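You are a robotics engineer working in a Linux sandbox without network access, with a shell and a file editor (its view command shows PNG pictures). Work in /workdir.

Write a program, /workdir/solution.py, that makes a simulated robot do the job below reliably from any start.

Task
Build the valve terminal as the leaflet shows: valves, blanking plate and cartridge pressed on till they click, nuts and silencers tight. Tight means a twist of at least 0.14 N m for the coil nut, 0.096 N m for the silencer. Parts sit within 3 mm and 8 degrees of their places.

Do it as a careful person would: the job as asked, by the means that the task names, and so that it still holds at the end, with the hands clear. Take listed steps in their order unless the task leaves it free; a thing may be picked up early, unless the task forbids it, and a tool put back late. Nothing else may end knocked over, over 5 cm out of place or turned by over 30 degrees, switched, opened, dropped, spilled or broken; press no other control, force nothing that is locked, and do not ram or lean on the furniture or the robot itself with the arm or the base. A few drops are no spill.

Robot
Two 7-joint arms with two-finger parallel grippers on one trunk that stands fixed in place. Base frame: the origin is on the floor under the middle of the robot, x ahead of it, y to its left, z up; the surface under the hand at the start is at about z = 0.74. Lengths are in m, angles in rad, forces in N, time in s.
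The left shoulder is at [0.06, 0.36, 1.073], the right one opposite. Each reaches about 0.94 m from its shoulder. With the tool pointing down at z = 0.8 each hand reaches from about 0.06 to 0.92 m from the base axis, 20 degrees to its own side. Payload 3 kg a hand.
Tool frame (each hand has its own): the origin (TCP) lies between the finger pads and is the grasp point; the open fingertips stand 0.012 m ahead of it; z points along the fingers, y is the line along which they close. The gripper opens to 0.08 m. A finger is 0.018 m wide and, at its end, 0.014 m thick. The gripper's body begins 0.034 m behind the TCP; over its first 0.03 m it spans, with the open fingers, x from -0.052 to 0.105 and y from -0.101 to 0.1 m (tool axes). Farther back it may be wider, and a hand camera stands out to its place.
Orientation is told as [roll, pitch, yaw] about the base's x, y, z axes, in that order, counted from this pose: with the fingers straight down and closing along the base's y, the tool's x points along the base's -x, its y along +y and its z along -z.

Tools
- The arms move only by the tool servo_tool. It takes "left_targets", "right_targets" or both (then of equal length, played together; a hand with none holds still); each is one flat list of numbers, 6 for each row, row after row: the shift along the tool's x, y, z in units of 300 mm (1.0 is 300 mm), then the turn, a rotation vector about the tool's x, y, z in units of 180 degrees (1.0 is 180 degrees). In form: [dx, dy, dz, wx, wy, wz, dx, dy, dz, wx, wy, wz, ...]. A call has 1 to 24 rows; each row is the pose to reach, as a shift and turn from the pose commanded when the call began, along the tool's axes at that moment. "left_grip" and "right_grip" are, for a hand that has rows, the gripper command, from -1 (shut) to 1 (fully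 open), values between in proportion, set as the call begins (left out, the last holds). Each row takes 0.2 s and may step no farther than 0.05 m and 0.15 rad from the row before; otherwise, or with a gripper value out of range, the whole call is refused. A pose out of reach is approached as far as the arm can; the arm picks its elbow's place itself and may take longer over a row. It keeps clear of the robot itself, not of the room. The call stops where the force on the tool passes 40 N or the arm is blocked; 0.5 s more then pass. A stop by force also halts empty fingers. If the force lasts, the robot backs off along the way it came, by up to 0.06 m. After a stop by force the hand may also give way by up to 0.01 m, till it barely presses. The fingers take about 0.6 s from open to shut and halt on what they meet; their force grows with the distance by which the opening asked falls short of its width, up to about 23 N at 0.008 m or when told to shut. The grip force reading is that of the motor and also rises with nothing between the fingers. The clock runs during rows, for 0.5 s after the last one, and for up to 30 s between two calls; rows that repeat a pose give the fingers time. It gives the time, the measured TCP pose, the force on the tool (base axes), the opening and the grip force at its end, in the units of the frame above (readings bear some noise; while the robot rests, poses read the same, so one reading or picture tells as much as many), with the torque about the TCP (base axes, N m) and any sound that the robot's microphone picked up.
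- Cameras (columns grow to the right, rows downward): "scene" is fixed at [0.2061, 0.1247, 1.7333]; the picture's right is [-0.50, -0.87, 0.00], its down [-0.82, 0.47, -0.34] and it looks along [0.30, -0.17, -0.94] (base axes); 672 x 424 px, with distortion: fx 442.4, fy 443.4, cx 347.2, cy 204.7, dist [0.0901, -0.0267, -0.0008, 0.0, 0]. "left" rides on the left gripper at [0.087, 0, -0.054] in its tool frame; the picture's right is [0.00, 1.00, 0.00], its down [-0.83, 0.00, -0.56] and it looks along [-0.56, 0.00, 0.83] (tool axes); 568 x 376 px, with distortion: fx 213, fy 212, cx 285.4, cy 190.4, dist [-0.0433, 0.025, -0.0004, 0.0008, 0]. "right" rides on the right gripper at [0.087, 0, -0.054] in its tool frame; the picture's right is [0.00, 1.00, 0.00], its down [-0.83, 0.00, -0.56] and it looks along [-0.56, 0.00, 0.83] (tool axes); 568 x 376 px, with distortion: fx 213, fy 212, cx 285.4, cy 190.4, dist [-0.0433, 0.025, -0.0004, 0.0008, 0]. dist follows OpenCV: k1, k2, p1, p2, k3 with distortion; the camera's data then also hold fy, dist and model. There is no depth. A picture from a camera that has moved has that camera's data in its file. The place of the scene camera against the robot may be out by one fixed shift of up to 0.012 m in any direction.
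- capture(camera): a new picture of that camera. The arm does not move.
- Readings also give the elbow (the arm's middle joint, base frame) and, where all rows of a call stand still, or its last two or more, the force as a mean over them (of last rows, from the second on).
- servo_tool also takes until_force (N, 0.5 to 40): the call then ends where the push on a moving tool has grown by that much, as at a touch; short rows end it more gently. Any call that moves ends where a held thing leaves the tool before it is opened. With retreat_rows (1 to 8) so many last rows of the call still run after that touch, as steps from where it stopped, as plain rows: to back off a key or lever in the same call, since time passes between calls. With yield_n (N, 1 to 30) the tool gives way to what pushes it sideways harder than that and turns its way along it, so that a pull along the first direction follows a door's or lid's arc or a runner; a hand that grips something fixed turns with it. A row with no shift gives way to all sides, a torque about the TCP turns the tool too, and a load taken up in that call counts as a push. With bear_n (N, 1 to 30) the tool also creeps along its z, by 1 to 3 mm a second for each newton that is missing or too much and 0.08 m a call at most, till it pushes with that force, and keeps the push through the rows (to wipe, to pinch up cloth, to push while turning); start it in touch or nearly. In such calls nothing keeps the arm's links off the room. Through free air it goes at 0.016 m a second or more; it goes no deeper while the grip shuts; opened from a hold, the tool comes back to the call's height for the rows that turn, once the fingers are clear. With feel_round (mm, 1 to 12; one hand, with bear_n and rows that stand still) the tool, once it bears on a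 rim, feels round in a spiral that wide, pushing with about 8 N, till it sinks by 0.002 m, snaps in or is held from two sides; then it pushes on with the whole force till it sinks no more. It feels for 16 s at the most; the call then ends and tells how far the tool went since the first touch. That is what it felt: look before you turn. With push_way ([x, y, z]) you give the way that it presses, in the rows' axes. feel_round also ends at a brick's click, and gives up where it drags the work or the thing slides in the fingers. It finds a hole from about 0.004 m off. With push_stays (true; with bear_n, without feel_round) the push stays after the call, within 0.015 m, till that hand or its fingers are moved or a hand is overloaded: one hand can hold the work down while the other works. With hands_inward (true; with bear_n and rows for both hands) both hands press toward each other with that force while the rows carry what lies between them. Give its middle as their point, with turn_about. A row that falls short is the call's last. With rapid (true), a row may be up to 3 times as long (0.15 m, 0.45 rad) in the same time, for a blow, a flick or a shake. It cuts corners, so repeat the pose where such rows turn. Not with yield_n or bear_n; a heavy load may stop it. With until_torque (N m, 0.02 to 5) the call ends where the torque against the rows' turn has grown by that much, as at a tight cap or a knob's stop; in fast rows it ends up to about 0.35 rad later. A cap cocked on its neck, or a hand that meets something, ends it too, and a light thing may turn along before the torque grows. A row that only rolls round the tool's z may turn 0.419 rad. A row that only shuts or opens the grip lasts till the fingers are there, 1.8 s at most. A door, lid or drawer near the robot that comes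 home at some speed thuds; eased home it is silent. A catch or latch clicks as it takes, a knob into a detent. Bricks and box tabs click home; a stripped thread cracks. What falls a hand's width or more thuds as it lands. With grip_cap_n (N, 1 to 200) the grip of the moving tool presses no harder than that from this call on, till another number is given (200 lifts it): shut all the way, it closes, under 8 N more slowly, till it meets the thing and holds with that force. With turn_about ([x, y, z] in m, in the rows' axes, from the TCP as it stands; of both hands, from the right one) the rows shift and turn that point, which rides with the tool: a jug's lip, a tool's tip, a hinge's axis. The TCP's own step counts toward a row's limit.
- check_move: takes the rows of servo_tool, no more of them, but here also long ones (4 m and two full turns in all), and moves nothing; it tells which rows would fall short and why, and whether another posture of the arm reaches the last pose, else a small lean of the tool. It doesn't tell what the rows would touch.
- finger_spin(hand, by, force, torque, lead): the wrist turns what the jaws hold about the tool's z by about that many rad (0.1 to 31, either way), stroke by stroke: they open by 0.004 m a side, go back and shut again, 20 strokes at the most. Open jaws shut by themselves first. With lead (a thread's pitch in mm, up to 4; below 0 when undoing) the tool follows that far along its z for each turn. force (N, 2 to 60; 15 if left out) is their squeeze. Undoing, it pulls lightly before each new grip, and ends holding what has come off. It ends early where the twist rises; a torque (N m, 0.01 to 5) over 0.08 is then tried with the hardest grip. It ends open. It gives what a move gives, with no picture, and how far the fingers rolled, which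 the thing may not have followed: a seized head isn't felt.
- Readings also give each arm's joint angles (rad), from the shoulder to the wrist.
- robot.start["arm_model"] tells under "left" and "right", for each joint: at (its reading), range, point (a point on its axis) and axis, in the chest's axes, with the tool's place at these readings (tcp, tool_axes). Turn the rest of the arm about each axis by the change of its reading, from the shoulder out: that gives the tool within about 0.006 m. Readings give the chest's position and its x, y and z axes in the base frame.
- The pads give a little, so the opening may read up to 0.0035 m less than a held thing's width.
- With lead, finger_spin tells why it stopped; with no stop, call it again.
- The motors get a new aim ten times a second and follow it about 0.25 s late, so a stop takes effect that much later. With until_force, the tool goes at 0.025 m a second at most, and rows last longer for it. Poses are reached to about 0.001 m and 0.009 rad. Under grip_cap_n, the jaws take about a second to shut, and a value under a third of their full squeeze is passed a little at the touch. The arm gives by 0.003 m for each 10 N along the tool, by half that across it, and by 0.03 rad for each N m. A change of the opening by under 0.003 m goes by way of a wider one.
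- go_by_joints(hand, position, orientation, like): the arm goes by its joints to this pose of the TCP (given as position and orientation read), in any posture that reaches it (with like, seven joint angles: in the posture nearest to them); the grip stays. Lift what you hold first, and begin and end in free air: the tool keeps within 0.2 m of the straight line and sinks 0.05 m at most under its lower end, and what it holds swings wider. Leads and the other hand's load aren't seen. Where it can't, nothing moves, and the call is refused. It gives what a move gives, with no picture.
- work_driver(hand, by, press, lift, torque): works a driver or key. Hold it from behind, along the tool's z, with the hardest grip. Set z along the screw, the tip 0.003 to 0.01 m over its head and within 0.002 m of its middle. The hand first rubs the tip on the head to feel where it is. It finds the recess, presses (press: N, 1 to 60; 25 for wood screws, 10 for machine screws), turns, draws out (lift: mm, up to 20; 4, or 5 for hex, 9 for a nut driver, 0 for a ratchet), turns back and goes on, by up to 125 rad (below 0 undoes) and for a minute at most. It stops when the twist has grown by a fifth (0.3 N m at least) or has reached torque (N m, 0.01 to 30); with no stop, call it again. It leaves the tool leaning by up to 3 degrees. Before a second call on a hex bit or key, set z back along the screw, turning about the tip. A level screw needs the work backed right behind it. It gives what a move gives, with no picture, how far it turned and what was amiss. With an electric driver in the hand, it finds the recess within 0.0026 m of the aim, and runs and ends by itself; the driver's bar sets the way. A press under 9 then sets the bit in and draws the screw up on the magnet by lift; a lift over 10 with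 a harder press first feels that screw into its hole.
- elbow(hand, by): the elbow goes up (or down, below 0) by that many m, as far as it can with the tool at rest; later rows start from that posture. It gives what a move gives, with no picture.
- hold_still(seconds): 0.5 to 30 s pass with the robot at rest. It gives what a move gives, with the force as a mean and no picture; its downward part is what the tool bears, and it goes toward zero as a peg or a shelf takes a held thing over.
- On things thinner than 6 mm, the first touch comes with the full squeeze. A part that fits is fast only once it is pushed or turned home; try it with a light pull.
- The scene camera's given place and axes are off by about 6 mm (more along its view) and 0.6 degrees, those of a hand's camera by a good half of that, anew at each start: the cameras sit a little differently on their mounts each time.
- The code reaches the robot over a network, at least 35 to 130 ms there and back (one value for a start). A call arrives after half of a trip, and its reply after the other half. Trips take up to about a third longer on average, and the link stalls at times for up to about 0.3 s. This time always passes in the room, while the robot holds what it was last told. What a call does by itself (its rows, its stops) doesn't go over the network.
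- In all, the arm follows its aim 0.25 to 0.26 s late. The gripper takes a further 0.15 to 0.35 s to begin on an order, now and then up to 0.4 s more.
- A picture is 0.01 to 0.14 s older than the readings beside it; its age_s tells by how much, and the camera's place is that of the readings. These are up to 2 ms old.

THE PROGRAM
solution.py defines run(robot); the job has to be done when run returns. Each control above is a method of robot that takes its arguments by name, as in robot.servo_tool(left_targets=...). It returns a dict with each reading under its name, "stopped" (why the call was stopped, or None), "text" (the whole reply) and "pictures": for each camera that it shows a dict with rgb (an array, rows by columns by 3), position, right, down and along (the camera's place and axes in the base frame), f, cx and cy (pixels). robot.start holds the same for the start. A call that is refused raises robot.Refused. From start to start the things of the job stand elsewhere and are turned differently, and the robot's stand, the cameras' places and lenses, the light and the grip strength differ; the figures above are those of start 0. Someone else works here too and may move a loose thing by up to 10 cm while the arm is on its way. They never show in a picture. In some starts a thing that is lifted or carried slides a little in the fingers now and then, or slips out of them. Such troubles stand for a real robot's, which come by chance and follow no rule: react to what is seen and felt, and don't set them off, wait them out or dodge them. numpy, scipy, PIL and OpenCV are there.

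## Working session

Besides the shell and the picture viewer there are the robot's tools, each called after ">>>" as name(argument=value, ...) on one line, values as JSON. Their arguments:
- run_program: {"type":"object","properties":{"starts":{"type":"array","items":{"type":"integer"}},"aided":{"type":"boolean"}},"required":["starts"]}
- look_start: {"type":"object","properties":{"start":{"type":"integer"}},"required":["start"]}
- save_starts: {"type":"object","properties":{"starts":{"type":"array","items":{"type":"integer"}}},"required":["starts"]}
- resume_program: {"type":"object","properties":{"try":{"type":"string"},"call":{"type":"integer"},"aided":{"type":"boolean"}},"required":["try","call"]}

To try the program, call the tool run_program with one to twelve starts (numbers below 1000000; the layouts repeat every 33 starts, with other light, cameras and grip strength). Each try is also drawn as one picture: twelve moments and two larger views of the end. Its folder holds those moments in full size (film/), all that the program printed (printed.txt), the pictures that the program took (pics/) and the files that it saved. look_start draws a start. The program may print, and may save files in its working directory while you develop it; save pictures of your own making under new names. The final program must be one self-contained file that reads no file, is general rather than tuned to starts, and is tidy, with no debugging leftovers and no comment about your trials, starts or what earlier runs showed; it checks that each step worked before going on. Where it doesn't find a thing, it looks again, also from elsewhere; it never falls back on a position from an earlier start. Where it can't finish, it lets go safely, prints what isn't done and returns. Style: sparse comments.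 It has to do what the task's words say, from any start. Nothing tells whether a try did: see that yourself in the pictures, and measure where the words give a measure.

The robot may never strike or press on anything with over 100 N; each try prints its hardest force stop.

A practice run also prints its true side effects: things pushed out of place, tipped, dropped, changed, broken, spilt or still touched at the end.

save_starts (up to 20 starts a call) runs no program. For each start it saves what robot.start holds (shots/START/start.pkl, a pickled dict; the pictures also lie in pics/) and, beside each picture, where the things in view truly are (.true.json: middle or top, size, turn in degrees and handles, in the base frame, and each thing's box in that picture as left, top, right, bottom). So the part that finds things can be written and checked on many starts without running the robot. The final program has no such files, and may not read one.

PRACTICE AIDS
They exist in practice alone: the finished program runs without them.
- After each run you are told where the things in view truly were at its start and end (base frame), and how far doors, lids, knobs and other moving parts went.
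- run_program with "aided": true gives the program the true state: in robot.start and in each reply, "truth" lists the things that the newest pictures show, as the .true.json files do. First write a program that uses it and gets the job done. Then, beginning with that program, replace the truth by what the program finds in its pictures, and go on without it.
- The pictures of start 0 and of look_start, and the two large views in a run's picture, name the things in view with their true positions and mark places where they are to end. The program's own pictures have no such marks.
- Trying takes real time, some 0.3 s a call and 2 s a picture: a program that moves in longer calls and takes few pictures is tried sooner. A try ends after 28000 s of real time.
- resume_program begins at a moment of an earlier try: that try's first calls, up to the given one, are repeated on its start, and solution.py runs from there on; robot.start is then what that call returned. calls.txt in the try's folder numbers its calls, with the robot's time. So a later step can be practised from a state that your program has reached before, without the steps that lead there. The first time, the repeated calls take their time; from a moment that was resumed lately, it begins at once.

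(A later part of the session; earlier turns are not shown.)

```bash
cd /workdir; cat src/j_job.py
```

```text
# ---------------------------------------------------------------- the job

def steps(kinds, x, ys, z):
    return [Part(kind, frame(np.array([x, y, z]) * MM)) for kind, y in zip(kinds, ys)]


LEAFLET = (steps(VALVES + [PLATE], 22, STATIONS, TOP) + steps([COIL] * 3, 28, STATIONS, 62) + steps([NUT] * 3, 28, STATIONS, 94)
           + steps([CARTRIDGE], -33, [0], 31) + steps([SILENCER] * 2, -33, [62, -62], 31))
AWKWARD = 4.0
DARING = range(4)


class Job(Hands):
    turned = 0.0

    def reach(self, part, room):
        """The cost of the easiest way to take the part."""
        return min((costs[0] for *_, costs in takings(part, room, self.arms)), default=np.inf)

    def rest_plan(self, part, step, shun=()):
        """A way to stand the part on a free place, if possible one from which it can be fitted."""
        room = self.room(part)
        plans, tried = plan_rests(part, clearings(room, (part.centre, step.centre), shun), room, self.arms), []
        for plan in plans:
            if len(tried) < 10 and all(part.kind.apart(plan.goal, other.goal) > 0.015 for other in tried):
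                tried.append(plan)
                fit = plan_fit(Part(part.kind, at_rest(part.kind, plan.goal)), step.pose, room, self.arms)
                plan.then = fit.cost if fit else 20
                if plan.then < AWKWARD:
                    break
        return min(tried, key=lambda plan: plan.cost + 2 * plan.then, default=None)

    def rescue_plan(self):
        """A way to move a part that the coming steps would put out of the fingers' reach."""
        todo = [step for step in LEAFLET if step not in self.fitted]
        for part in [part for part in self.loose if not part.vetted]:
            part.vetted = True
            last = max(k for k, step in enumerate(todo) if step.kind is part.kind)
            later = [other for other in self.loose if other is not part and any(step.kind is other.kind for step in todo[last:])]
            for self.daring in DARING:
                then = self.reach(part, Room(self.fitted + todo[:last] + later, self.daring))
                now = self.reach(part, self.room(part)) if then > 3 else then
                plan = now < then - 1 and self.rest_plan(part, todo[last]) if np.isfinite(now) else self.clearing_plan(part)
                if plan:
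                    part.vetted = False
                    return plan
                if np.isfinite(now):
                    break

    def clearing_plan(self, part):
        """A way to move a neighbour that keeps the fingers from the part."""
        near = sorted((other for other in self.loose if other is not part and norm(other.centre - part.centre) < 0.14),
                      key=lambda other: norm(other.centre - part.centre))
        for count, other in enumerate(near, 1):
            if np.isfinite(self.reach(part, self.room(part, *near[:count]))):
                return self.rest_plan(other, next(step for step in LEAFLET[::-1] if step.kind is other.kind), [part.centre])

    def next_plan(self, step):
        def best(plans):
            return min(filter(None, plans), key=lambda plan: plan.cost + 2 * (plan.then or 0), default=None)

        rescue, parts = self.rescue_plan(), [part for part in self.loose if part.kind is step.kind]
        if rescue:
            return rescue
        for self.daring in DARING:
            fit = best(plan_fit(part, step.pose, self.room(part), self.arms) for part in parts)
            if fit and fit.cost < AWKWARD:
                return fit
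            rest = best(self.rest_plan(part, step) for part in parts)
            plan = fit if fit and not (rest and rest.then < fit.cost - 1) else rest or best(map(self.clearing_plan, parts))
            if plan:
                return plan
        raise Mishap(f"found no {step.kind.name} that the fingers can get at")

    def snap_on(self, arm, goal):
        """Presses the load home, or leaves it on its seat for the fingertips to press."""
        catches = self.rig.catches
        for height in self.touches(arm, goal, 7 * MM):
            if self.rig.catches == catches and 3 * MM < height < 6.8 * MM:
                self.press(arm, 12)
                if self.rig.catches == catches:
                    self.inspect_load(arm)
            if self.rig.catches > catches or self.height(arm, goal) < 3 * MM:
                break
        if self.rig.catches == catches:
            self.press(arm, 20)
        self.let_go(arm)

    def mount(self, step, plan):
        if step.kind in THREADS:
            self.turned = self.start_thread(plan.arm, plan.goal)
        elif step.kind is COIL:
            for height in self.touches(plan.arm, plan.goal, 41 * MM):
                if height < 3 * MM:
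                    break
            self.let_go(plan.arm)
        else:
            self.snap_on(plan.arm, plan.goal)
        self.fitted.append(step)

    def place(self, step):
        """Takes one part in hand; True if that brought the step's part to its place."""
        if not any(part.kind is step.kind for part in self.loose):
            self.search(step.kind)
        plan = self.next_plan(step)
        LOG("plan", plan.part.kind.name, plan.then, self.daring, plan.arm.name, plan.cost, plan.part.centre * 1000, tilt_of(plan.part.pose) / DEG,
            lean_of(plan.grip) / DEG, plan.goal[:3, 3] * 1000)
        if self.take(plan):
            if plan.then is None:
                self.mount(step, plan)
            else:
                self.put_down(plan)
        return step in self.fitted

    def fasten(self, step):
        """Screws a threaded part tight, and sees that all catches hold."""
        if step.kind in THREADS:
            turned, self.turned = self.turned, (THREADS[step.kind].turns - 0.5) * 2 * np.pi
            self.screw(step, turned)
            if self.prod(step, 18 if step.kind is NUT else 0) > 1.2 * MM:
                self.secure(step)
                if self.prod(step, 0) > 1.2 * MM:
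                    raise Mishap(f"the {step.kind.name} is not down yet")
        self.secure(step)
        return True

    def secure(self, step):
        """Presses on the snapped parts, from the step's place outward, till every catch is heard to hold."""
        snapped = [part for part in self.fitted if part.kind not in (COIL, NUT, SILENCER)]
        snapped.sort(key=lambda part: norm(part.centre - step.centre))
        nuts = [part for part in self.fitted if part.kind is NUT]
        self.rig.catches = min(self.rig.catches, len(snapped))
        for part in snapped:
            for force in (22, 32):
                if self.rig.catches < len(snapped):
                    self.prod(next((nut for nut in nuts if abs(nut.centre[1] - part.centre[1]) < MM), part), force)
        if self.rig.catches < len(snapped):
            raise Mishap("a catch was not heard to take")

    def recover(self, kind):
        """Frees the hand after a mishap and finds out where things now are."""
        arm = self.arms[0]
        if self.load:
            self.shed(arm)
        spot = arm.pose[:3, 3] * [1, 1, 0]
        arm.grip(min(arm.width + SPARE, 0.08))
        if self.missing():
            self.search(kind, spot)

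    def shed(self, arm):
        """Stands what the hand holds on a free place; what is stuck stays where it is."""
        load, room = self.load, self.room()
        if self.feel(arm, shifted(arm.pose, 0.045 * Z), 8):
            return self.let_go(arm)
        now = arm.pose @ load.pose
        spots = clearings(room, [now[:3, 3]])[0]
        s, yaw = (a.ravel() for a in np.meshgrid(range(len(spots)), np.array(ANYHOW) * DEG))
        goals = frame(spots[s], rot(yaw[:, None] * Z) @ now[:3, :3])
        goals = room.relief.drop(load.kind, goals)
        tools = goals @ inv(load.pose)
        costs = room.crowding(tools, load.width) + strain(arm, tools) + 0.1 * s + 0.1 * abs(wrap(yaw))
        self.put_down(Plan(0, arm, Part(load.kind, now), inv(load.pose), load.width, goals[costs.argmin()]))

    def persist(self, action, step, patience):
        """Repeats the action till it returns True, or till there have been too many mishaps."""
        upset = False
        for _ in range(30):
            try:
                if upset:
                    self.recover(step.kind)
                upset = False
                if action(step):
                    return True
            except Mishap as mishap:
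                print(f"Mishap: {mishap}.")
                upset, patience = True, patience - 1
                if not patience:
                    break
        return False

    def build(self):
        """Works through the leaflet; returns the steps that were not done."""
        for k, step in enumerate(LEAFLET):
            if not (self.persist(self.place, step, 8) and self.persist(self.fasten, step, 4)):
                return LEAFLET[k:]
        return []

    def withdraw(self):
        if self.load:
            self.shed(self.arms[0])
        for arm in self.arms:
            arm.grip(min(arm.width + SPARE, 0.08))
            self.travel(arm, arm.berth)


def run(robot):
    job = Job(robot)
    left = job.build()
    for _ in range(3):
        try:
            job.withdraw()
            break
        except Mishap as mishap:
            print(f"Mishap: {mishap}.")
    print("Not done: " + ", ".join(step.kind.name for step in left) + "." if left else "The valve terminal is built.")
```

```bash
cd /workdir; cat src/c_arm.py
```

```text
# ---------------------------------------------------------------- arms

HOUSING = [box((-24, 24), (-101, 101), (-70, -34)), box((-32, 32), (-103, 103), (-106, -48)),
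           box((-52, -24), (-18, 18), (-82, -44)), box((24, 106), (-24, 24), (-76, -34))]
WRIST = turned([(-100, 52), (-250, 52)], sides=10)
JAW = [Solid(np.array([(x * half, y, z) for half, thickness, z in ends for x in (-1, 1) for y in (0, thickness)]) * MM)
       for ends in (((9, 14, 12), (9, 15, -6)), ((9, 15, -6), (10.5, 26, -34)))]


def jaws(points, *openings):
    """Points of a shut finger, as they lie on both fingers at these openings."""
    return [(points + opening / 2 * Y) * [1, side, 1] for opening in openings for side in (-1, 1)]


def attitude(yaw, pitch=0.0):
    """Tool axes, fingers down; a positive pitch swings the fingers away from the hand camera."""
    yaw, pitch = np.broadcast_arrays(np.asarray(yaw, float), np.asarray(pitch, float))
    return rot(yaw[..., None] * Z) @ rot(-pitch[..., None] * Y) @ DOWN


class Mishap(Exception):
    """A step did not work out."""


class Rig:
    """The link to the robot. It counts the catches that are heard to hold. Poses are kept in the frame of the kit board."""

    def __init__(self, robot):
        self.robot, self.readings, self.catches = robot, dict(robot.start), 0
        self.board = np.eye(4)
        self.arms = {name: Arm(self, name) for name in SIDE}

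    def call(self, control, **arguments):
        try:
            reply = getattr(self.robot, control)(**arguments)
        except self.robot.Refused as refusal:
            raise Mishap(f"a call was refused ({refusal})") from refusal
        self.readings.update({f"{name}_mean force": reply[f"{name}_wrist_force"] for name in SIDE if f"{name}_wrist_force" in reply})
        self.readings.update(reply)
        for line in reply["text"].splitlines():
            if line.startswith("heard"):
                self.catches += line.count("snap") + line.count("click") - line.count("pop")
        return reply


class Arm:
    def __init__(self, rig, name):
        self.rig, self.name, self.side = rig, name, SIDE[name]
        start = rig.robot.start
        model = start["arm_model"][name]
        chest = frame(start["chest position"], Rotation.from_matrix(np.transpose(start["chest axes"])).as_matrix())
        self.at, self.range = np.array(model["at"]), np.array(model["range"])
        self.points = apply(chest, np.array(model["point"]))
        self.axes = unit(np.array(model["axis"]) @ chest[:3, :3].T)
        self.tool = chest @ frame(model["tcp"], Rotation.from_matrix(np.transpose(model["tool_axes"])).as_matrix())
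        self.shoulder, self.sense = self.points[0], np.sign(self.axes[0, 2])
        self.bias = np.eye(4)

    def read(self, what):
        return np.array(self.rig.readings[f"{self.name}_{what}"], float)

    @property
    def pose(self):
        R = Rotation.from_euler("xyz", self.read("orientation")).as_matrix() @ DOWN
        return self.bias @ inv(self.rig.board) @ frame(self.read("position"), R)

    @property
    def width(self):
        return float(self.read("width"))

    def chain(self, q):
        """Joint points, joint axes and the tool's pose, in the base frame."""
        T = np.tile(np.eye(4), (len(q), 1, 1))
        points, axes = np.zeros((2, len(q), 7, 3))
        for i, (p, a) in enumerate(zip(self.points, self.axes)):
            points[:, i], axes[:, i] = T[:, :3, :3] @ p + T[:, :3, 3], T[:, :3, :3] @ a
            R = rot((q[:, i] - self.at[i])[:, None] * a)
            T = T @ frame(p - R @ p, R)
        return points, axes, T @ self.tool

    def polar(self, T):
        """Radius and bearing from the shoulder, height, lean and wrist roll of poses in the base frame."""
        d = T[..., :3, 3] - self.shoulder
        bearing = np.arctan2(d[..., 1], d[..., 0])
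        lean = swing(-Z, T[..., :3, 2])
        level = rot(-lean) @ T[..., :3, :3] @ DOWN
        middle = self.sense * self.range[6].mean()
        roll = middle + wrap(bearing - np.arctan2(level[..., 1, 0], level[..., 0, 0]) - middle)
        return np.stack([norm(d[..., :2], axis=-1), bearing, d[..., 2], lean[..., 0], lean[..., 1], roll], -1)

    def from_polar(self, c):
        radius, bearing, height, roll = c[:, 0], c[:, 1], c[:, 2], c[:, 5]
        p = self.shoulder + np.c_[radius * np.cos(bearing), radius * np.sin(bearing), height]
        return frame(p, rot(np.c_[c[:, 3:5], 0 * roll]) @ attitude(bearing - roll))

    def solve(self, poses):
        """Elbow-up postures for tool poses, and which of them are reached well inside the joint ranges."""
        goal = self.rig.board @ poses
        c = self.polar(goal)
        q = np.tile([0.0, 0.3, 0.0, 1.9, 0.0, 0.95, 0.0], (len(goal), 1))
        q[:, 0], q[:, 6] = self.sense * c[:, 1], self.sense * c[:, 5]
        low, high = self.range[:, 0] + 0.15, self.range[:, 1] - 0.15
        low[3] = 0.75
        for _ in range(14):
            points, axes, T = self.chain(q)
            turn = rotvec(goal[:, :3, :3] @ np.swapaxes(T[:, :3, :3], 1, 2))
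            miss = np.c_[goal[:, :3, 3] - T[:, :3, 3], 0.2 * turn]
            J = np.concatenate([np.cross(axes, T[:, None, :3, 3] - points), 0.2 * axes], 2)
            J[:, 2] = 0
            step = (J @ np.linalg.solve(np.swapaxes(J, 1, 2) @ J + 1e-4 * np.eye(6), miss[..., None]))[..., 0]
            q = np.clip(q + step / np.maximum(1, np.abs(step).max(1, keepdims=True) / 0.5), low, high)
        return q, norm(miss, axis=1) < 0.5 * MM

    def path(self, start, goal, step=0.04, turn=0.13):
        """Poses from start to goal that swing round the shoulder and keep the wrist off its stops."""
        a, b = self.polar(self.rig.board @ np.array([start, goal]))
        d = b - a
        length = norm([d[0], d[1] * max(a[0], b[0]), d[2]])
        n = max(1, int(np.ceil(max(length / step, (norm(d[3:5]) + abs(d[1] - d[5])) / turn))))
        return inv(self.rig.board) @ self.from_polar(a + d * (np.arange(1, n + 1) / n)[:, None])

    def play(self, poses, opening=None, **options):
        """Runs through the poses, counted from the measured one; returns the last reply."""
        poses, origin = list(poses), self.pose
        if opening is not None:
            options[f"{self.name}_grip"] = float(np.clip(opening / 0.04 - 1, -1, 1))
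        while True:
            steps, poses = inv(origin) @ np.array(poses[:24]), poses[24:]
            rows = np.c_[steps[:, :3, 3] / 0.3, rotvec(steps[:, :3, :3]) / np.pi]
            reply = self.rig.call("servo_tool", **{f"{self.name}_targets": rows.ravel().tolist()}, **options)
            if reply["stopped"] or not poses:
                return reply
            origin = origin @ steps[-1]

    def shift(self, d, rows=2, **options):
        return self.play([shifted(self.pose, d)] * rows, **options)

    def grip(self, opening):
        return self.play([self.pose], opening)

    def miss(self, goal):
        d = inv(self.pose) @ goal
        return norm(d[:3, 3]) + 0.1 * norm(rotvec(d[:3, :3]))

    @property
    def force(self):
        return self.read("mean force") @ self.rig.board[:3, :3]

    @property
    def berth(self):
        """Where the hand waits while the other one works."""
        y, z = self.rig.board[1:3, 3] + (self.side * 0.48, 0.4)
        return inv(self.rig.board) @ frame([0.47, y, z], attitude(0))

    def gaze(self, target, distance, yaw, slant):
        """The tool pose from which the hand camera sees target, slant off the vertical."""
        R = attitude(yaw, slant - 20 * DEG)
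        sight = R @ np.array([-np.sin(20 * DEG), 0, np.cos(20 * DEG)])
        return frame(target - distance * sight - R @ CAMERA[:3, 3], R)
```

```bash
cd /workdir; cat src/h_bench.py; cat src/b_kit.py
```

```text
# ---------------------------------------------------------------- looking and moving

class Bench:
    """Knows where the parts are, and moves the hands among them."""

    # Targets on a hand's own half of the board, and the yaws to see them from.
    TOUR = ((-170, 170, 180), (-40, 230, 90), (40, 150, 0), (-130, 150, 0), (-40, 80, -90))

    def __init__(self, robot):
        self.rig, self.rng = Rig(robot), np.random.default_rng(0)
        self.arms = list(self.rig.arms.values())
        self.loose, self.gone, self.fitted, self.load, self.daring = [], [], [], None, 0
        views = [self.unpack(picture, name) for name, picture in robot.start["pictures"].items()]
        self.calibration = Calibration(find_board(views))
        for view in views:
            if view.name in SIDE:
                self.calibration.add(view)
        self.rig.board = self.calibration.board()

    def room(self, *absent):
        return Room([part for part in self.loose + self.fitted if part not in absent], self.daring)

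    def carried(self, arm):
        """The part in the hand, where it now is."""
        return [Part(self.load.kind, arm.pose @ self.load.pose)] if self.load else []

    def jaws(self, name, tool):
        return [apply(tool, P) for solid in JAW for P in jaws(solid.corners, self.rig.arms[name].width)]

    def unpack(self, picture, name):
        view = View(picture, name)
        return view.without(self.jaws(name, view.pose @ inv(CAMERA)), 6 * MM) if name in SIDE else view

    def look(self, arm):
        """A picture of the hand camera, placed by the board's lines; it also corrects the hand's own pose."""
        picture = self.rig.call("capture", camera=arm.name)["pictures"][arm.name]
        things = self.loose + self.fitted + self.carried(arm)
        lines = self.unpack(picture, arm.name).without([body for part in things for body in part.bodies])
        self.calibration.add(lines)
        self.calibration.place(lines)
        self.rig.board = self.calibration.board()
        arm.bias = lines.pose @ inv(self.calibration.expected(arm.name, lines.given, self.calibration.state))
        view = View(picture, arm.name)
        view.pose, view.measured, view.information = lines.pose, lines.measured, lines.information
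        return view.without(self.jaws(arm.name, arm.pose), 2.5 * MM)

    def play(self, arm, poses, opening=None, **options):
        """Runs through the poses; returns why the hand was stopped, if it was."""
        stopped = arm.play(poses, opening, **options)["stopped"] or ""
        if self.load and (arm.width < self.load.width - 4 * MM or "left the tool" in stopped):
            name, self.load = self.load.kind.name, None
            raise Mishap(f"the {name} slipped out of the fingers")
        return stopped

    def use(self, arm):
        """Makes this the working arm; the other one gets out of the way."""
        for other in self.arms:
            if other is not arm and other.miss(other.berth) > 0.05:
                self.travel(other, other.berth)
        self.arms.sort(key=lambda other: other is not arm)

    def travel(self, arm, goal, opening=None):
        """Goes over everything to the goal, or to the lowest safe pose above it."""
        room, start = self.room(), arm.pose
        points = [PALM, fingers(arm.width, opening or arm.width)]
        points = np.vstack(points + ([apply(self.load.pose, self.load.kind.marks)] if self.load else []))
        goal = shifted(goal, max(0, room.ceiling(goal[None], points) - goal[2, 3]) * Z)
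        way = np.concatenate([[start], arm.path(start, goal, 0.045, 0.28)])
        way[:, 2, 3] = way[:, 2, 3].clip(room.ceiling(np.concatenate([[start], arm.path(start, goal, 0.01, 0.06)]), points))
        rise, sink = straight(start, way[0], 0.04), straight(way[-1], goal, 0.04)
        if rise:
            rise = rise + rise[-1:]
            if opening is not None:
                self.play(arm, rise, rapid=True)
                rise = []
        stopped = self.play(arm, rise + list(way[1:]) + [way[-1]] + sink + sink[-1:], opening, rapid=True)
        if not stopped and arm.miss(goal) > 6 * MM:
            stopped = self.play(arm, list(arm.path(arm.pose, goal)) + [goal], rapid=True)
        if stopped or arm.miss(goal) > 10 * MM:
            raise Mishap(f"the {arm.name} hand did not get through")

    def feel(self, arm, goal, force=5):
        """Moves straight toward the goal; True if the hand touched something on the way."""
        return bool(self.play(arm, straight(arm.pose, goal, 4.5 * MM) or [goal], until_force=force))

    def trim(self, arm, goal, point, slack=0.3 * MM):
        """Corrects the hand till this point of it is upright over where it belongs."""
        for _ in range(4):
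            miss = difference(goal, arm.pose, point)
            if norm(miss[:2]) < slack and abs(miss[2]) < MM and norm(miss[3:]) < 0.012:
                break
            if self.play(arm, [goal] * 2, until_force=6):
                break

    def snapshot(self, arm, target, yaw, distance):
        """A view of the target from the nearest stance that the arm can take, or None."""
        turns, slants = (a.ravel() for a in np.meshgrid([0, 25, -25, 50, -50, 90, -90], [10, 22, 35, 48]))
        tools = np.array([arm.gaze(target, distance, yaw + turn * DEG, slant * DEG) for turn, slant in zip(turns, slants)])
        costs = abs(turns) / 60 + slants / 25 + 0.1 * strain(arm, tools)
        if np.isfinite(costs.min()):
            self.use(arm)
            self.travel(arm, tools[costs.argmin()], 0.08)
            return self.look(arm)

    def tour(self, jitter):
        views = []
        for arm in list(self.arms):
            stops = [(np.array([x, arm.side * y, 0]) * MM, -arm.side * yaw * DEG) for x, y, yaw in self.TOUR]
            stops = [(p + self.rng.normal(0, 0.03, 3) * [1, 1, 0] * jitter, yaw + self.rng.normal(0, 0.6) * jitter) for p, yaw in stops]
            rolls = [arm.polar(self.rig.board @ T)[5] for T in [arm.pose] + [frame(p, attitude(yaw)) for p, yaw in stops]]
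            order = np.argsort(rolls[1:])[::1 if rolls[0] < np.mean(rolls[1:]) else -1]
            views += [self.snapshot(arm, *stops[k], 0.23) for k in order]
        return views

    def close_ups(self, spot, count, distance):
        views, yaw = [], self.rng.uniform(-0.5, 0.5)
        arms = sorted(self.arms, key=lambda arm: -arm.side * spot[1] - 0.1 * (arm is self.arms[0]))
        for turn in (0, 1.8, -1.8)[:count]:
            views.append(self.snapshot(arms[0], spot, yaw + turn, distance) or self.snapshot(arms[1], spot, yaw + turn, distance))
        return views

    def missing(self):
        counts = {kind: n - sum(part.kind is kind for part in self.loose + self.fitted) for kind, n in STOCK.items()}
        return {kind: n for kind, n in counts.items() if n > 0}

    def take_stock(self, views):
        """Forgets the parts that the views show to be gone, and looks in them for the missing ones."""
        views = [view for view in views if view]
        for view in views:
            self.calibration.place(view)
        for part in list(self.loose):
            sights = [self.sight_of(part, view) for view in sorted(views, key=lambda view: norm(view.eye - part.centre))[:2]]
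            if shows(sights, part) and quality(sights, part.kind, part.pose) < 0.2:
                self.forget(part)
        known = self.loose + self.fitted
        for part in find_parts([Sight(view, known) for view in views], self.missing(), known, self.rng):
            self.loose.append(part)
            for old in self.gone:
                if old.kind is part.kind and part.kind.apart(old.pose, part.pose) < 4 * MM:
                    part.doubts, part.failures = old.doubts, old.failures

    def forget(self, part):
        self.loose.remove(part)
        self.gone.append(part)

    def search(self, kind, spot=None):
        """Looks till no part is missing; if need be, till none of this kind is."""
        if spot is not None:
            self.take_stock(self.close_ups(spot, 2, 0.25))
        for jitter in range(4):
            if self.missing() and (jitter < 2 or kind in self.missing()):
                self.take_stock(self.tour(min(jitter, 1)))

    def sight_of(self, part, view):
        """The view without the parts that may hide this one."""
        nearer = [other for other in self.loose + self.fitted if norm(other.centre - view.eye) < norm(part.centre - view.eye)]
        return Sight(view.without([body for other in nearer for body in other.bodies]))


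def straight(start, goal, step):
    d = difference(goal, start)
    n = int(np.ceil(max(norm(d[:3]) - MM, 0) / step))
    return [nudge(start, d * (i + 1) / n) for i in range(n)]


def shows(sights, part):
    """Whether a good share of the part would be seen."""
    return likeness(sights, part.kind, part.pose[None], True)[1, 0] > 0.1 * part.kind.fine[2].sum()


# ---------------------------------------------------------------- the kit, in mm from the manifold's middle

CAMERA = frame([0.087, 0, -0.054], np.transpose([Y, unit(np.array([-0.83, 0, -0.56])), unit(np.array([-0.56, 0, 0.83]))]))
TABLE_Z = 0.74
BOARD_X, BOARD_Y, BOARD_THICKNESS = (-200, 130), (-280, 280), 8
TOP = 38
STATIONS = (75, 25, -25, -75)
PORTS = ((-33, 62), (-33, 0), (-33, -62))
SOCKETS = ((60, 165), (60, -165), (-20, -165))
PRINTED_BOXES = [(x, y, 24.7) for x in (-25, -125) for y in (165, 230)] + [(-30, -230, 32.7), (-130, -165, 32.7), (-130, -230, 32.7)]
PRINTED_RINGS = ((-140, 90), (-140, 35), (-140, -20))

MANIFOLD = Shape([box((-50, 50), (-104, 104), (0, TOP)), box((-58, 58), (-122, 122), (0, 14))], 5 * MM)
FIXTURES = ([turned([(0, 10.5), (8, 10.5)], at=at) for at in SOCKETS]
            + [box((x * a, x * 65), (y * b, y * 129), (0, 9)) for x in (-1, 1) for y in (-1, 1) for a, b in ((45, 122), (58, 109))]
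            + [turned([(TOP, radius), (TOP + 7, radius)], at=(x, y)) for y in STATIONS for x, radius in ((11, 4), (33, 5.5))])


def off_board(P):
    """How far points lie beyond each of the board's four sides."""
    low, high = np.transpose([BOARD_X, BOARD_Y]) * MM
    return np.concatenate([low - P[..., :2], P[..., :2] - high], -1)


def loop(corners, step):
    corners = np.array(corners, float) * MM
    return [(p, unit(b - a)) for a, b in zip(corners, np.roll(corners, -1, 0)) for p in along(a, b, step * MM)]


def rectangle(xs, ys, z, step):
    return loop([(xs[0], ys[0], z), (xs[1], ys[0], z), (xs[1], ys[1], z), (xs[0], ys[1], z)], step)


def circle(x, y, z, radius):
    return [(np.array([x + radius * np.cos(a), y + radius * np.sin(a), z]) * MM, np.array([-np.sin(a), np.cos(a), 0]))
            for a in np.arange(14) * 2 * np.pi / 14]


PRINT = np.array(sum([rectangle((x - half, x + half), (y - 15.7, y + 15.7), 0, 6) for x, y, half in PRINTED_BOXES]
                     + [circle(x, y, 0, 13.7) for x, y in PRINTED_RINGS], []))
RIMS = np.array(sum([circle(x, y, TOP, 5.4) for x, y in PORTS], rectangle((-50, 50), (-104, 104), TOP, 4)))


def board_outline(eye):
    P, tangents = np.concatenate([PRINT, RIMS]).transpose(1, 0, 2)
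    seen = ~MANIFOLD.hides(eye, P)
    return P[seen], tangents[seen], (np.arange(len(P)) < len(PRINT))[seen]


# Colours against the board's: log brightness facing up and facing sideways, red-green, green-blue; then their spreads.
PAINTS = {
    "red": (0.09, -0.69, 0.87, 0.05, 0.22, 0.40, 0.20, 0.05),
    "yellow": (0.40, -0.39, 0.26, 0.64, 0.20, 0.36, 0.06, 0.14),
    "green": (0.00, -0.73, -0.50, 0.44, 0.20, 0.32, 0.14, 0.10),
    "blue": (0.38, -0.45, -0.27, -0.43, 0.18, 0.38, 0.09, 0.10),
    "brass": (-0.06, -0.78, 0.26, 0.47, 0.30, 0.45, 0.08, 0.17),
    "bronze": (0.36, -0.10, 0.30, 0.39, 0.18, 0.22, 0.05, 0.07),
    "white": (0.90, 0.35, 0.03, 0.03, 0.20, 0.38, 0.06, 0.06),
    "steel": (0.70, -0.30, 0.03, 0.03, 0.28, 0.50, 0.04, 0.05),
    "mirror": (0.40, 0.00, 0.03, 0.04, 0.40, 0.40, 0.20, 0.20),
    "grey": (0.52, -0.28, 0.02, 0.01, 0.22, 0.35, 0.04, 0.04),
    "black": (-0.20, -1.13, 0.02, 0.02, 0.24, 0.47, 0.045, 0.055),
    "hole": (-1.80, -1.80, 0.00, 0.00, 0.90, 0.90, 0.06, 0.08),
    "bore": (-0.35, -0.35, 0.01, 0.01, 0.45, 0.45, 0.04, 0.04),
    "amber": (0.60, 0.20, 0.16, 0.25, 0.30, 0.40, 0.06, 0.09),
    "label": (0.60, 0.10, 0.02, 0.01, 0.45, 0.45, 0.04, 0.04),
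}
EMPHASIS = {"hole": 2.5, "bore": 2.5, "amber": 8}


class Kind:
    """A sort of part. Its origin is the middle of its foot; its first solid is the one that catches the eye."""

    def __init__(self, name, clarity, solids, round_=False):
        self.name, self.clarity, self.shape, self.round = name, clarity, Shape(solids), round_
        body = solids[0].corners
        self.core, self.girth = body.mean(0), max(np.ptp(body, axis=0).min() / 2, 8 * MM)
        self.paints = np.array([PAINTS[solid.paint] for solid in solids], np.float32)
        self.emphasis = np.array([EMPHASIS.get(solid.paint, 1) for solid in solids])
        area = np.sum(self.shape.skin(0.02)[2])
        self.coarse, self.fine = self.shape.skin(np.sqrt(area / 70)), self.shape.skin(np.sqrt(area / 400))
        self.points = np.vstack([self.shape.edge[:, 0], self.fine[0]])
        self.marks = np.vstack([self.shape.corners[::2 if round_ else 1], self.coarse[0]])

    def outline(self, eye):
        P, tangents = self.shape.outline(eye)
        return P, tangents, np.zeros(len(P), bool)

    def apart(self, A, B):
        """How far two poses of this kind of part are from each other."""
        ends = self.core + 0.02 * np.array([Z, -Z] if self.round else [Z, -Z, X])
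        return norm(apply(A, ends) - apply(B, ends), axis=-1).max(-1)


def valve(paint):
    return Kind(f"{paint} valve", 2.0, [
        box((-21.7, 21.7), (-12.7, 12.7), (0, 23.6), paint), box((-21.8, -10.6), (-11, 11), (23, 30.6), "white"),
        turned([(23, 4.5), (55, 4.5)], "mirror", (6, 0), 12), turned([(55, 4), (65, 4)], "white", (6, 0), 12)])


VALVES = [valve(paint) for paint in ("red", "yellow", "green")]
PLATE = Kind("blanking plate", 2.2, [box((-21.7, 21.7), (-12.7, 12.7), (0, 15.6), "blue"), box((-21, -11), (-11, 11), (15, 16.8), "white")])
COIL = Kind("coil", 1.5, [box((-15.5, 15.5), (-12.6, 12.6), (0, 31.6), "black"), box((15, 29.7), (-10.2, 10.2), (2, 23.8), "grey"),
                     turned([(-0.1, 5), (31.8, 5)], "hole", sides=12), box((-15.7, -15), (-9.5, 9.5), (17, 26), "label"),
                     turned([(23, 1.6), (24.6, 1.6)], "amber", (23, 0), 6)])
NUT = Kind("coil nut", 1.7, [turned([(0, 10.6), (12, 10.6)], "steel"), turned([(-0.1, 4.3), (12.1, 4.3)], "bore", sides=12)], True)
CARTRIDGE = Kind("cartridge", 2.2, [turned([(27.2, 7.4), (30.6, 7.4)], "blue"), turned([(8, 7.8), (27.2, 7.8)], "black"),
                                    turned([(0, 5), (8, 5)], "black", sides=12), turned([(30, 2.8), (30.7, 2.8)], "hole", sides=12)], True)
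SILENCER = Kind("silencer", 2.7, [turned([(7.6, 9.3), (21, 9.3)], "brass"), turned([(21, 8), (36.5, 6.5)], "bronze"),
                             turned([(0, 5), (7.6, 5)], "brass", sides=12)], True)
STOCK = {**dict.fromkeys(VALVES, 1), PLATE: 1, SILENCER: 2, COIL: 3, CARTRIDGE: 1, NUT: 3}


class Part:
    def __init__(self, kind, pose):
        self.kind, self.pose = kind, pose
        self.doubts, self.failures, self.vetted = 0, [], False
        if kind.round:
            axis = pose[:3, 2] * (-1 if kind is NUT and pose[2, 2] < 0 else 1)
            R = rot(np.arctan2(axis[1], axis[0]) * Z) @ rot(np.arccos(np.clip(axis[2], -1, 1)) * Y)
            self.pose = frame(self.centre - R @ kind.core, R)

    @property
    def centre(self):
        return apply(self.pose, self.kind.core)

    @property
    def bodies(self):
        return [apply(self.pose, solid.corners) for solid in self.kind.shape.solids]


class Relief:
    """A map of how high things stand on and round the board, in 1 mm cells."""

    CORNER = np.array([-0.45, -0.55])

    def __init__(self, parts=()):
        self.map = np.full((1100, 850), -BOARD_THICKNESS * MM, np.float32)
        for solid in [box(BOARD_X, BOARD_Y, (-1, 0))] + MANIFOLD.solids[::-1] + FIXTURES:
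            hull = cv2.convexHull(np.round(self.cell(solid.corners) * 8).astype(np.int32))
            cv2.fillConvexPoly(self.map, hull, solid.corners[:, 2].max(), shift=3)
        for part in parts:
            self.heap(apply(part.pose, part.kind.points))

    def cell(self, P):
        return (P[..., :2] - self.CORNER) / MM

    def heap(self, P):
        low = np.clip(self.cell(P).min(0).astype(int) - 4, 0, None)
        window = self.map[low[1]:low[1] + 100, low[0]:low[0] + 100]
        u, v = np.clip(np.round(self.cell(P) - low).astype(int), 0, np.array(window.shape[::-1]) - 1).T
        patch = np.full_like(window, -1)
        np.maximum.at(patch, (v, u), P[:, 2])
        np.maximum(window, cv2.morphologyEx(patch, cv2.MORPH_CLOSE, np.ones((7, 7))), out=window)

    def height(self, P):
        return lookup(self.map, self.cell(P))

    def drop(self, kind, poses):
        """The poses raised or lowered till the part touches."""
        P = apply(poses, kind.marks)
        return frame((self.height(P) - P[..., 2]).max(-1)[..., None] * Z) @ poses

    def slope(self, kind, poses):
        """The turn that lays each pose along the ground beneath it."""
        P = apply(poses, kind.marks)
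        h, xy = self.height(P), P[..., :2] - P[..., :2].mean(-2, keepdims=True)
        h = np.minimum(h - h.min(-1, keepdims=True), 14 * MM)
        rise = (np.linalg.pinv(xy) @ h[..., None])[..., 0]
        return np.cross(np.c_[rise, np.zeros(len(P))], Z)
```

```bash
cd /workdir; grep -h "prod" runs/015_start*/log.txt | cut -c1-120 | head -120; for s in 1 3 4 5 6 7 8 14 18 21 23 25; do echo == $s; wc -l runs/015_start$s/log.txt; tail -1 runs/015_start$s/log.txt | cut -c1-200; done
```

```text
 281  526.6 prod coil nut 1.54 0.14 0.00 4
 360  684.4 prod coil nut 0.23 0.33 0.00 4
 450  859.1 prod coil nut 1.45 0.45 0.00 4
 580 1051.8 prod silencer 0.72 0.72 0.00 5
 654 1172.9 prod silencer 0.73 0.73 0.00 5
 256  493.6 prod coil nut 0.99 -0.02 0.00 4
 335  645.8 prod coil nut 0.01 0.11 0.00 4
 412  794.7 prod coil nut 1.12 0.12 0.00 4
 551  995.8 prod silencer 0.84 0.84 0.00 5
 633 1126.6 prod silencer 0.14 0.14 0.00 5
  65  133.6 prod red valve 0.45 0.45 0.00 0
  80  151.1 prod red valve 0.55 0.75 0.00 0
  92  165.1 prod red valve 0.65 0.65 0.00 0
 106  181.6 prod red valve 0.55 0.75 0.00 0
 118  195.6 prod red valve 0.85 0.65 0.00 0
 132  211.8 prod red valve 0.85 0.55 0.00 0
 144  226.1 prod red valve 0.75 0.65 0.00 0
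 158  242.4 prod red valve 0.85 0.85 0.00 0
 251  497.2 prod coil nut 0.34 0.34 0.00 4
 320  636.2 prod coil nut 0.26 0.26 0.00 4
 405  808.4 prod coil nut 0.66 0.66 0.00 4
 523  995.0 prod silencer 0.56 0.56 0.00 5
 625 1159.5 prod silencer 0.85 0.85 0.00 5
 229  426.4 prod coil nut 0.99 1.00 0.00 4
 306  574.5 prod coil nut 2.02 0.92 0.00 4
 387  728.6 prod coil nut 2.12 1.31 0.00 4
 390  732.1 prod coil nut 1.42 1.42 0.00 4
 434  784.3 prod coil nut 1.51 1.31 0.00 4
 437  787.9 prod coil nut 1.31 1.31 0.00 4
 476  835.6 prod coil nut 1.52 1.41 0.00 4
 479  839.1 prod coil nut 1.22 1.22 0.00 4
 525  891.9 prod coil nut 1.32 2.11 0.00 4
 528  895.4 prod coil nut 1.61 1.61 0.00 4
 246  439.1 prod coil nut 0.52 0.52 0.00 4
 329  589.5 prod coil nut 1.64 0.64 0.00 4
 400  724.1 prod coil nut 1.44 0.34 0.00 4
 545  945.2 prod silencer 0.41 0.41 0.00 5
 680 1188.2 prod silencer 1.01 1.01 0.00 5
 258  447.6 prod coil nut 0.54 0.54 0.00 4
 325  584.3 prod coil nut 1.79 0.99 0.00 4
 397  731.3 prod coil nut 1.77 0.77 0.00 4
 527  933.5 prod silencer 1.38 1.38 0.00 5
 530  937.0 prod silencer 1.28 1.28 0.00 5
 554  970.2 prod silencer 1.28 1.28 0.00 5
 557  973.8 prod silencer 1.18 1.18 0.00 5
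 643 1110.8 prod silencer 1.57 1.57 0.00 5
 646 1114.2 prod silencer 1.77 1.77 0.00 5
 748 1251.6 prod silencer 1.77 1.77 0.00 5
 751 1255.0 prod silencer 1.57 1.57 0.00 5
 388  652.8 prod coil nut 1.51 0.31 0.00 4
 587 1023.4 prod coil nut 2.05 1.15 0.00 4
 768 1334.1 prod coil nut 1.37 0.36 0.00 4
 903 1538.1 prod silencer 1.27 1.27 0.00 5
 906 1541.7 prod silencer 1.37 1.37 0.00 5
 935 1582.7 prod silencer 1.17 1.17 0.00 5
1024 1743.9 prod silencer 1.39 1.39 0.00 5
1027 1747.5 prod silencer 1.29 1.29 0.00 5
1058 1790.5 prod silencer 1.49 1.49 0.00 5
1061 1794.1 prod silencer 1.28 1.28 0.00 5
1135 1896.1 prod silencer 1.29 1.29 0.00 5
1138 1899.7 prod silencer 1.09 1.09 0.00 5
 240  454.4 prod coil nut 1.09 -0.22 0.00 4
 308  592.9 prod coil nut 1.04 0.04 0.00 4
 376  725.5 prod coil nut 1.17 0.07 0.00 4
 499  912.9 prod silencer 0.70 0.70 0.00 5
 251  446.1 prod coil nut 1.59 0.19 0.00 4
 322  589.4 prod coil nut 1.70 0.50 0.00 4
 431  799.7 prod coil nut 1.33 0.53 0.00 4
 588 1028.5 prod silencer 1.58 1.58 0.00 5
 591 1032.0 prod silencer 1.48 1.48 0.00 5
 623 1080.0 prod silencer 1.58 1.58 0.00 5
 626 1083.6 prod silencer 1.79 1.79 0.00 5
 656 1129.5 prod silencer 1.58 1.58 0.00 5
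 659 1133.1 prod silencer 1.39 1.39 0.00 5
 688 1178.9 prod silencer 1.48 1.48 0.00 5
 691 1182.4 prod silencer 1.69 1.69 0.00 5
 355  679.7 prod coil nut 1.80 0.79 8.00 4
 505  964.0 prod coil nut 1.69 0.68 8.00 4
 674 1280.5 prod coil nut 0.58 0.88 15.00 4
 820 1497.3 prod silencer 1.38 1.38 0.00 5
 823 1500.8 prod silencer 1.37 1.37 0.00 5
 848 1535.5 prod silencer 1.38 1.38 0.00 5
 851 1538.9 prod silencer 1.17 1.17 0.00 5
1029 1805.6 prod silencer 1.32 1.32 0.00 5
1032 1809.1 prod silencer 1.32 1.32 0.00 5
== 1
235 runs/015_start1/log.txt
 658 1181.1 PRINT sim 1181 s, cpu 108 s, 658 calls
== 3
231 runs/015_start3/log.txt
 684 1195.8 PRINT sim 1196 s, cpu 93 s, 684 calls
== 4
277 runs/015_start4/log.txt
 755 1263.0 PRINT sim 1263 s, cpu 94 s, 755 calls
== 5
314 runs/015_start5/log.txt
1142 1908.2 PRINT sim 1908 s, cpu 201 s, 1142 calls
== 6
301 runs/015_start6/log.txt
 833 1466.4 PRINT sim 1466 s, cpu 116 s, 833 calls
== 7
226 runs/015_start7/log.txt
 695 1190.9 PRINT sim 1191 s, cpu 93 s, 695 calls
== 8
312 runs/015_start8/log.txt
1036 1817.3 PRINT sim 1817 s, cpu 112 s, 1036 calls
== 14
210 runs/015_start14/log.txt
 637 1134.9 PRINT sim 1135 s, cpu 87 s, 637 calls
== 18
201 runs/015_start18/log.txt
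 505  667.4 PRINT sim 667 s, cpu 103 s, 505 calls
== 21
99 runs/015_start21/log.txt
 162  250.0 PRINT sim 250 s, cpu 63 s, 162 calls
== 23
232 runs/015_start23/log.txt
 629 1168.3 PRINT sim 1168 s, cpu 100 s, 629 calls
== 25
176 runs/015_start25/log.txt
 532  903.6 PRINT sim 904 s, cpu 74 s, 532 calls
```

```bash
cd /workdir; cut -c1-190 runs/015_start21/log.txt | head -60
```

```text
  22   33.3 plan green valve 1.02 1 right 3.31 [ 91.77 -29.15  11.8 ] 0.00 22.50 [-115. -150.    0.]
  27   70.6 grip 9.00 8.20 38.40 [-0.01 -0.09 -0.38]
  29   73.8 load green valve 0.48 1.26 [-0.07  0.23 -0.21  2.65  1.84  8.96] true-believed [ 0.2 -0.1  0.4] yaw 1/1 tilt 0/0
  30   78.8 down -0.42
  31   80.0 plan red valve None 0 left 1.33 [-94.   101.17  11.8 ] 0.00 0.00 [22. 75. 38.]
  37   99.5 grip 9.00 8.50 38.90 [-0.12  0.03  0.02]
  39  102.4 load red valve 0.47 0.83 [ 0.12  0.27  0.69  1.03 -1.38 -8.12] true-believed [ 0.4 -0.1 -0.3] yaw 1/-0 tilt 0/0
  44  108.9 hover [0. 0. 0.] [ 0.07 -0.29  9.99]
  45  110.2 touch [ 0.13 -0.39  1.88] [-0.2  0.2  0.7]
  46  111.4 press [1.71 0.91 3.11] [-0.5  0.1 -0.1] 0
  47  112.5 press [1.97 0.76 5.92] [-0.6  0.4 -0.2] 0
  48  113.7 press [1.35 0.96 8.91] [-0.5  0.4 -0.4] 0
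  49  114.9 press [ 1.83 -1.78 10.63] [-0.4  0.  -1.1] 0
  50  116.0 press [ 2.73 -0.64 11.78] [-0.4  0.  -1.1] 0
  51  117.2 press [ 1.35  0.13 15.56] [-0.4  0.  -1.1] 0
  52  118.4 press [ 3.02 -0.94 17.92] [-0.4  0.  -1.1] 0
  58  125.5 press [-0.2  -0.08  3.53] [-0.1  0.1 -0. ] 0
  59  126.7 press [ 0.18 -0.53  6.7 ] [-0.1  0.2 -0. ] 0
  60  127.9 press [0.01 0.87 9.68] [-0.1  0.1 -0.1] 0
  61  129.1 press [ 1.27  0.43 12.56] [-0.2  0.2 -0.1] 0
  62  130.2 press [ 0.1   0.97 15.47] [-0.2  0.2 -0.1] 0
  63  131.4 press [ 0.84 -0.3  18.12] [-0.2  0.3 -0.1] 0
  64  132.6 press [-0.15  0.12 20.93] [-0.2  0.3 -0.1] 0
  65  133.6 prod red valve 0.45 0.45 0.00 0
  69  138.3 press [ 0.58 -0.22  3.22] [-0.3  0.1 -0. ] 0
  70  139.5 press [1.65 0.67 6.38] [-0.4  0.1 -0. ] 0
  71  140.6 press [0.23 1.18 9.52] [-0.4  0.1 -0.1] 0
  72  141.9 press [ 0.18  0.85 12.47] [-0.5  0.2 -0.1] 0
  73  143.1 press [ 0.18  0.65 14.99] [-0.5  0.2 -0.1] 0
  74  144.3 press [ 1.47 -0.67 17.55] [-0.5  0.3 -0.1] 0
  75  145.5 press [ 0.03  0.04 20.76] [-0.5  0.3 -0.1] 0
  76  146.6 press [ 1.7  -0.76 21.5 ] [-0.6  0.5  0.1] 0
  77  147.8 press [-0.25 -0.45 26.05] [-0.6  0.4  0.1] 0
  78  149.0 press [ 1.9   0.19 28.39] [-0.7  0.4  0.1] 0
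  79  150.2 press [ 1.04  0.82 31.49] [-0.6  0.5  0.1] 0
  80  151.1 prod red valve 0.55 0.75 0.00 0
  80  151.1 PRINT Mishap: a catch was not heard to take.
  85  157.1 press [ 1.45 -1.03  3.09] [-0.1  0.1 -0. ] 0
  86  158.3 press [ 0.34 -0.52  6.08] [-0.1  0.1 -0. ] 0
  87  159.4 press [-1.65  0.4   9.48] [-0.1  0.  -0.1] 0
  88  160.6 press [ 1.26 -0.11 11.57] [-0.2  0.1 -0.1] 0
  89  161.8 press [ 0.3   0.47 14.4 ] [-0.2  0.2 -0.1] 0
  90  163.0 press [-1.38  1.35 17.97] [-0.2  0.2 -0.1] 0
  91  164.1 press [-0.01  0.54 20.55] [-0.3  0.3 -0.1] 0
  92  165.1 prod red valve 0.65 0.65 0.00 0
  96  170.0 press [ 0.07 -0.84  3.17] [-0.2  0.5 -0. ] 0
  97  171.2 press [ 1.41 -0.15  6.08] [-0.3  0.5 -0. ] 0
  98  172.4 press [-1.54 -0.09  8.97] [-0.2  0.5 -0.1] 0
  99  173.6 press [ 1.   -0.1  11.17] [-0.3  0.5 -0.1] 0
 100  174.7 press [ 0.01 -0.05 14.01] [-0.4  0.6  0.1] 0
 101  175.9 press [ 0.99 -0.54 17.12] [-0.5  0.6  0.1] 0
 102  177.1 press [-0.48 -0.16 19.94] [-0.5  0.7  0.1] 0
 103  178.3 press [-0.7   1.77 23.24] [-0.6  0.7  0.1] 0
 104  179.4 press [ 1.56  0.2  24.79] [-0.6  0.7  0.1] 0
 105  180.6 press [-0.68  1.46 29.28] [-0.6  0.8 -0. ] 0
 106  181.6 prod red valve 0.55 0.75 0.00 0
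 106  181.6 PRINT Mishap: a catch was not heard to take.
 111  187.5 press [-0.11 -0.6   2.64] [-0.4  0.4 -0. ] 0
 112  188.7 press [ 0.11 -0.7   5.83] [-0.4  0.4 -0. ] 0
 113  189.8 press [-0.05  0.88  8.6 ] [-0.4  0.4 -0. ] 0
```

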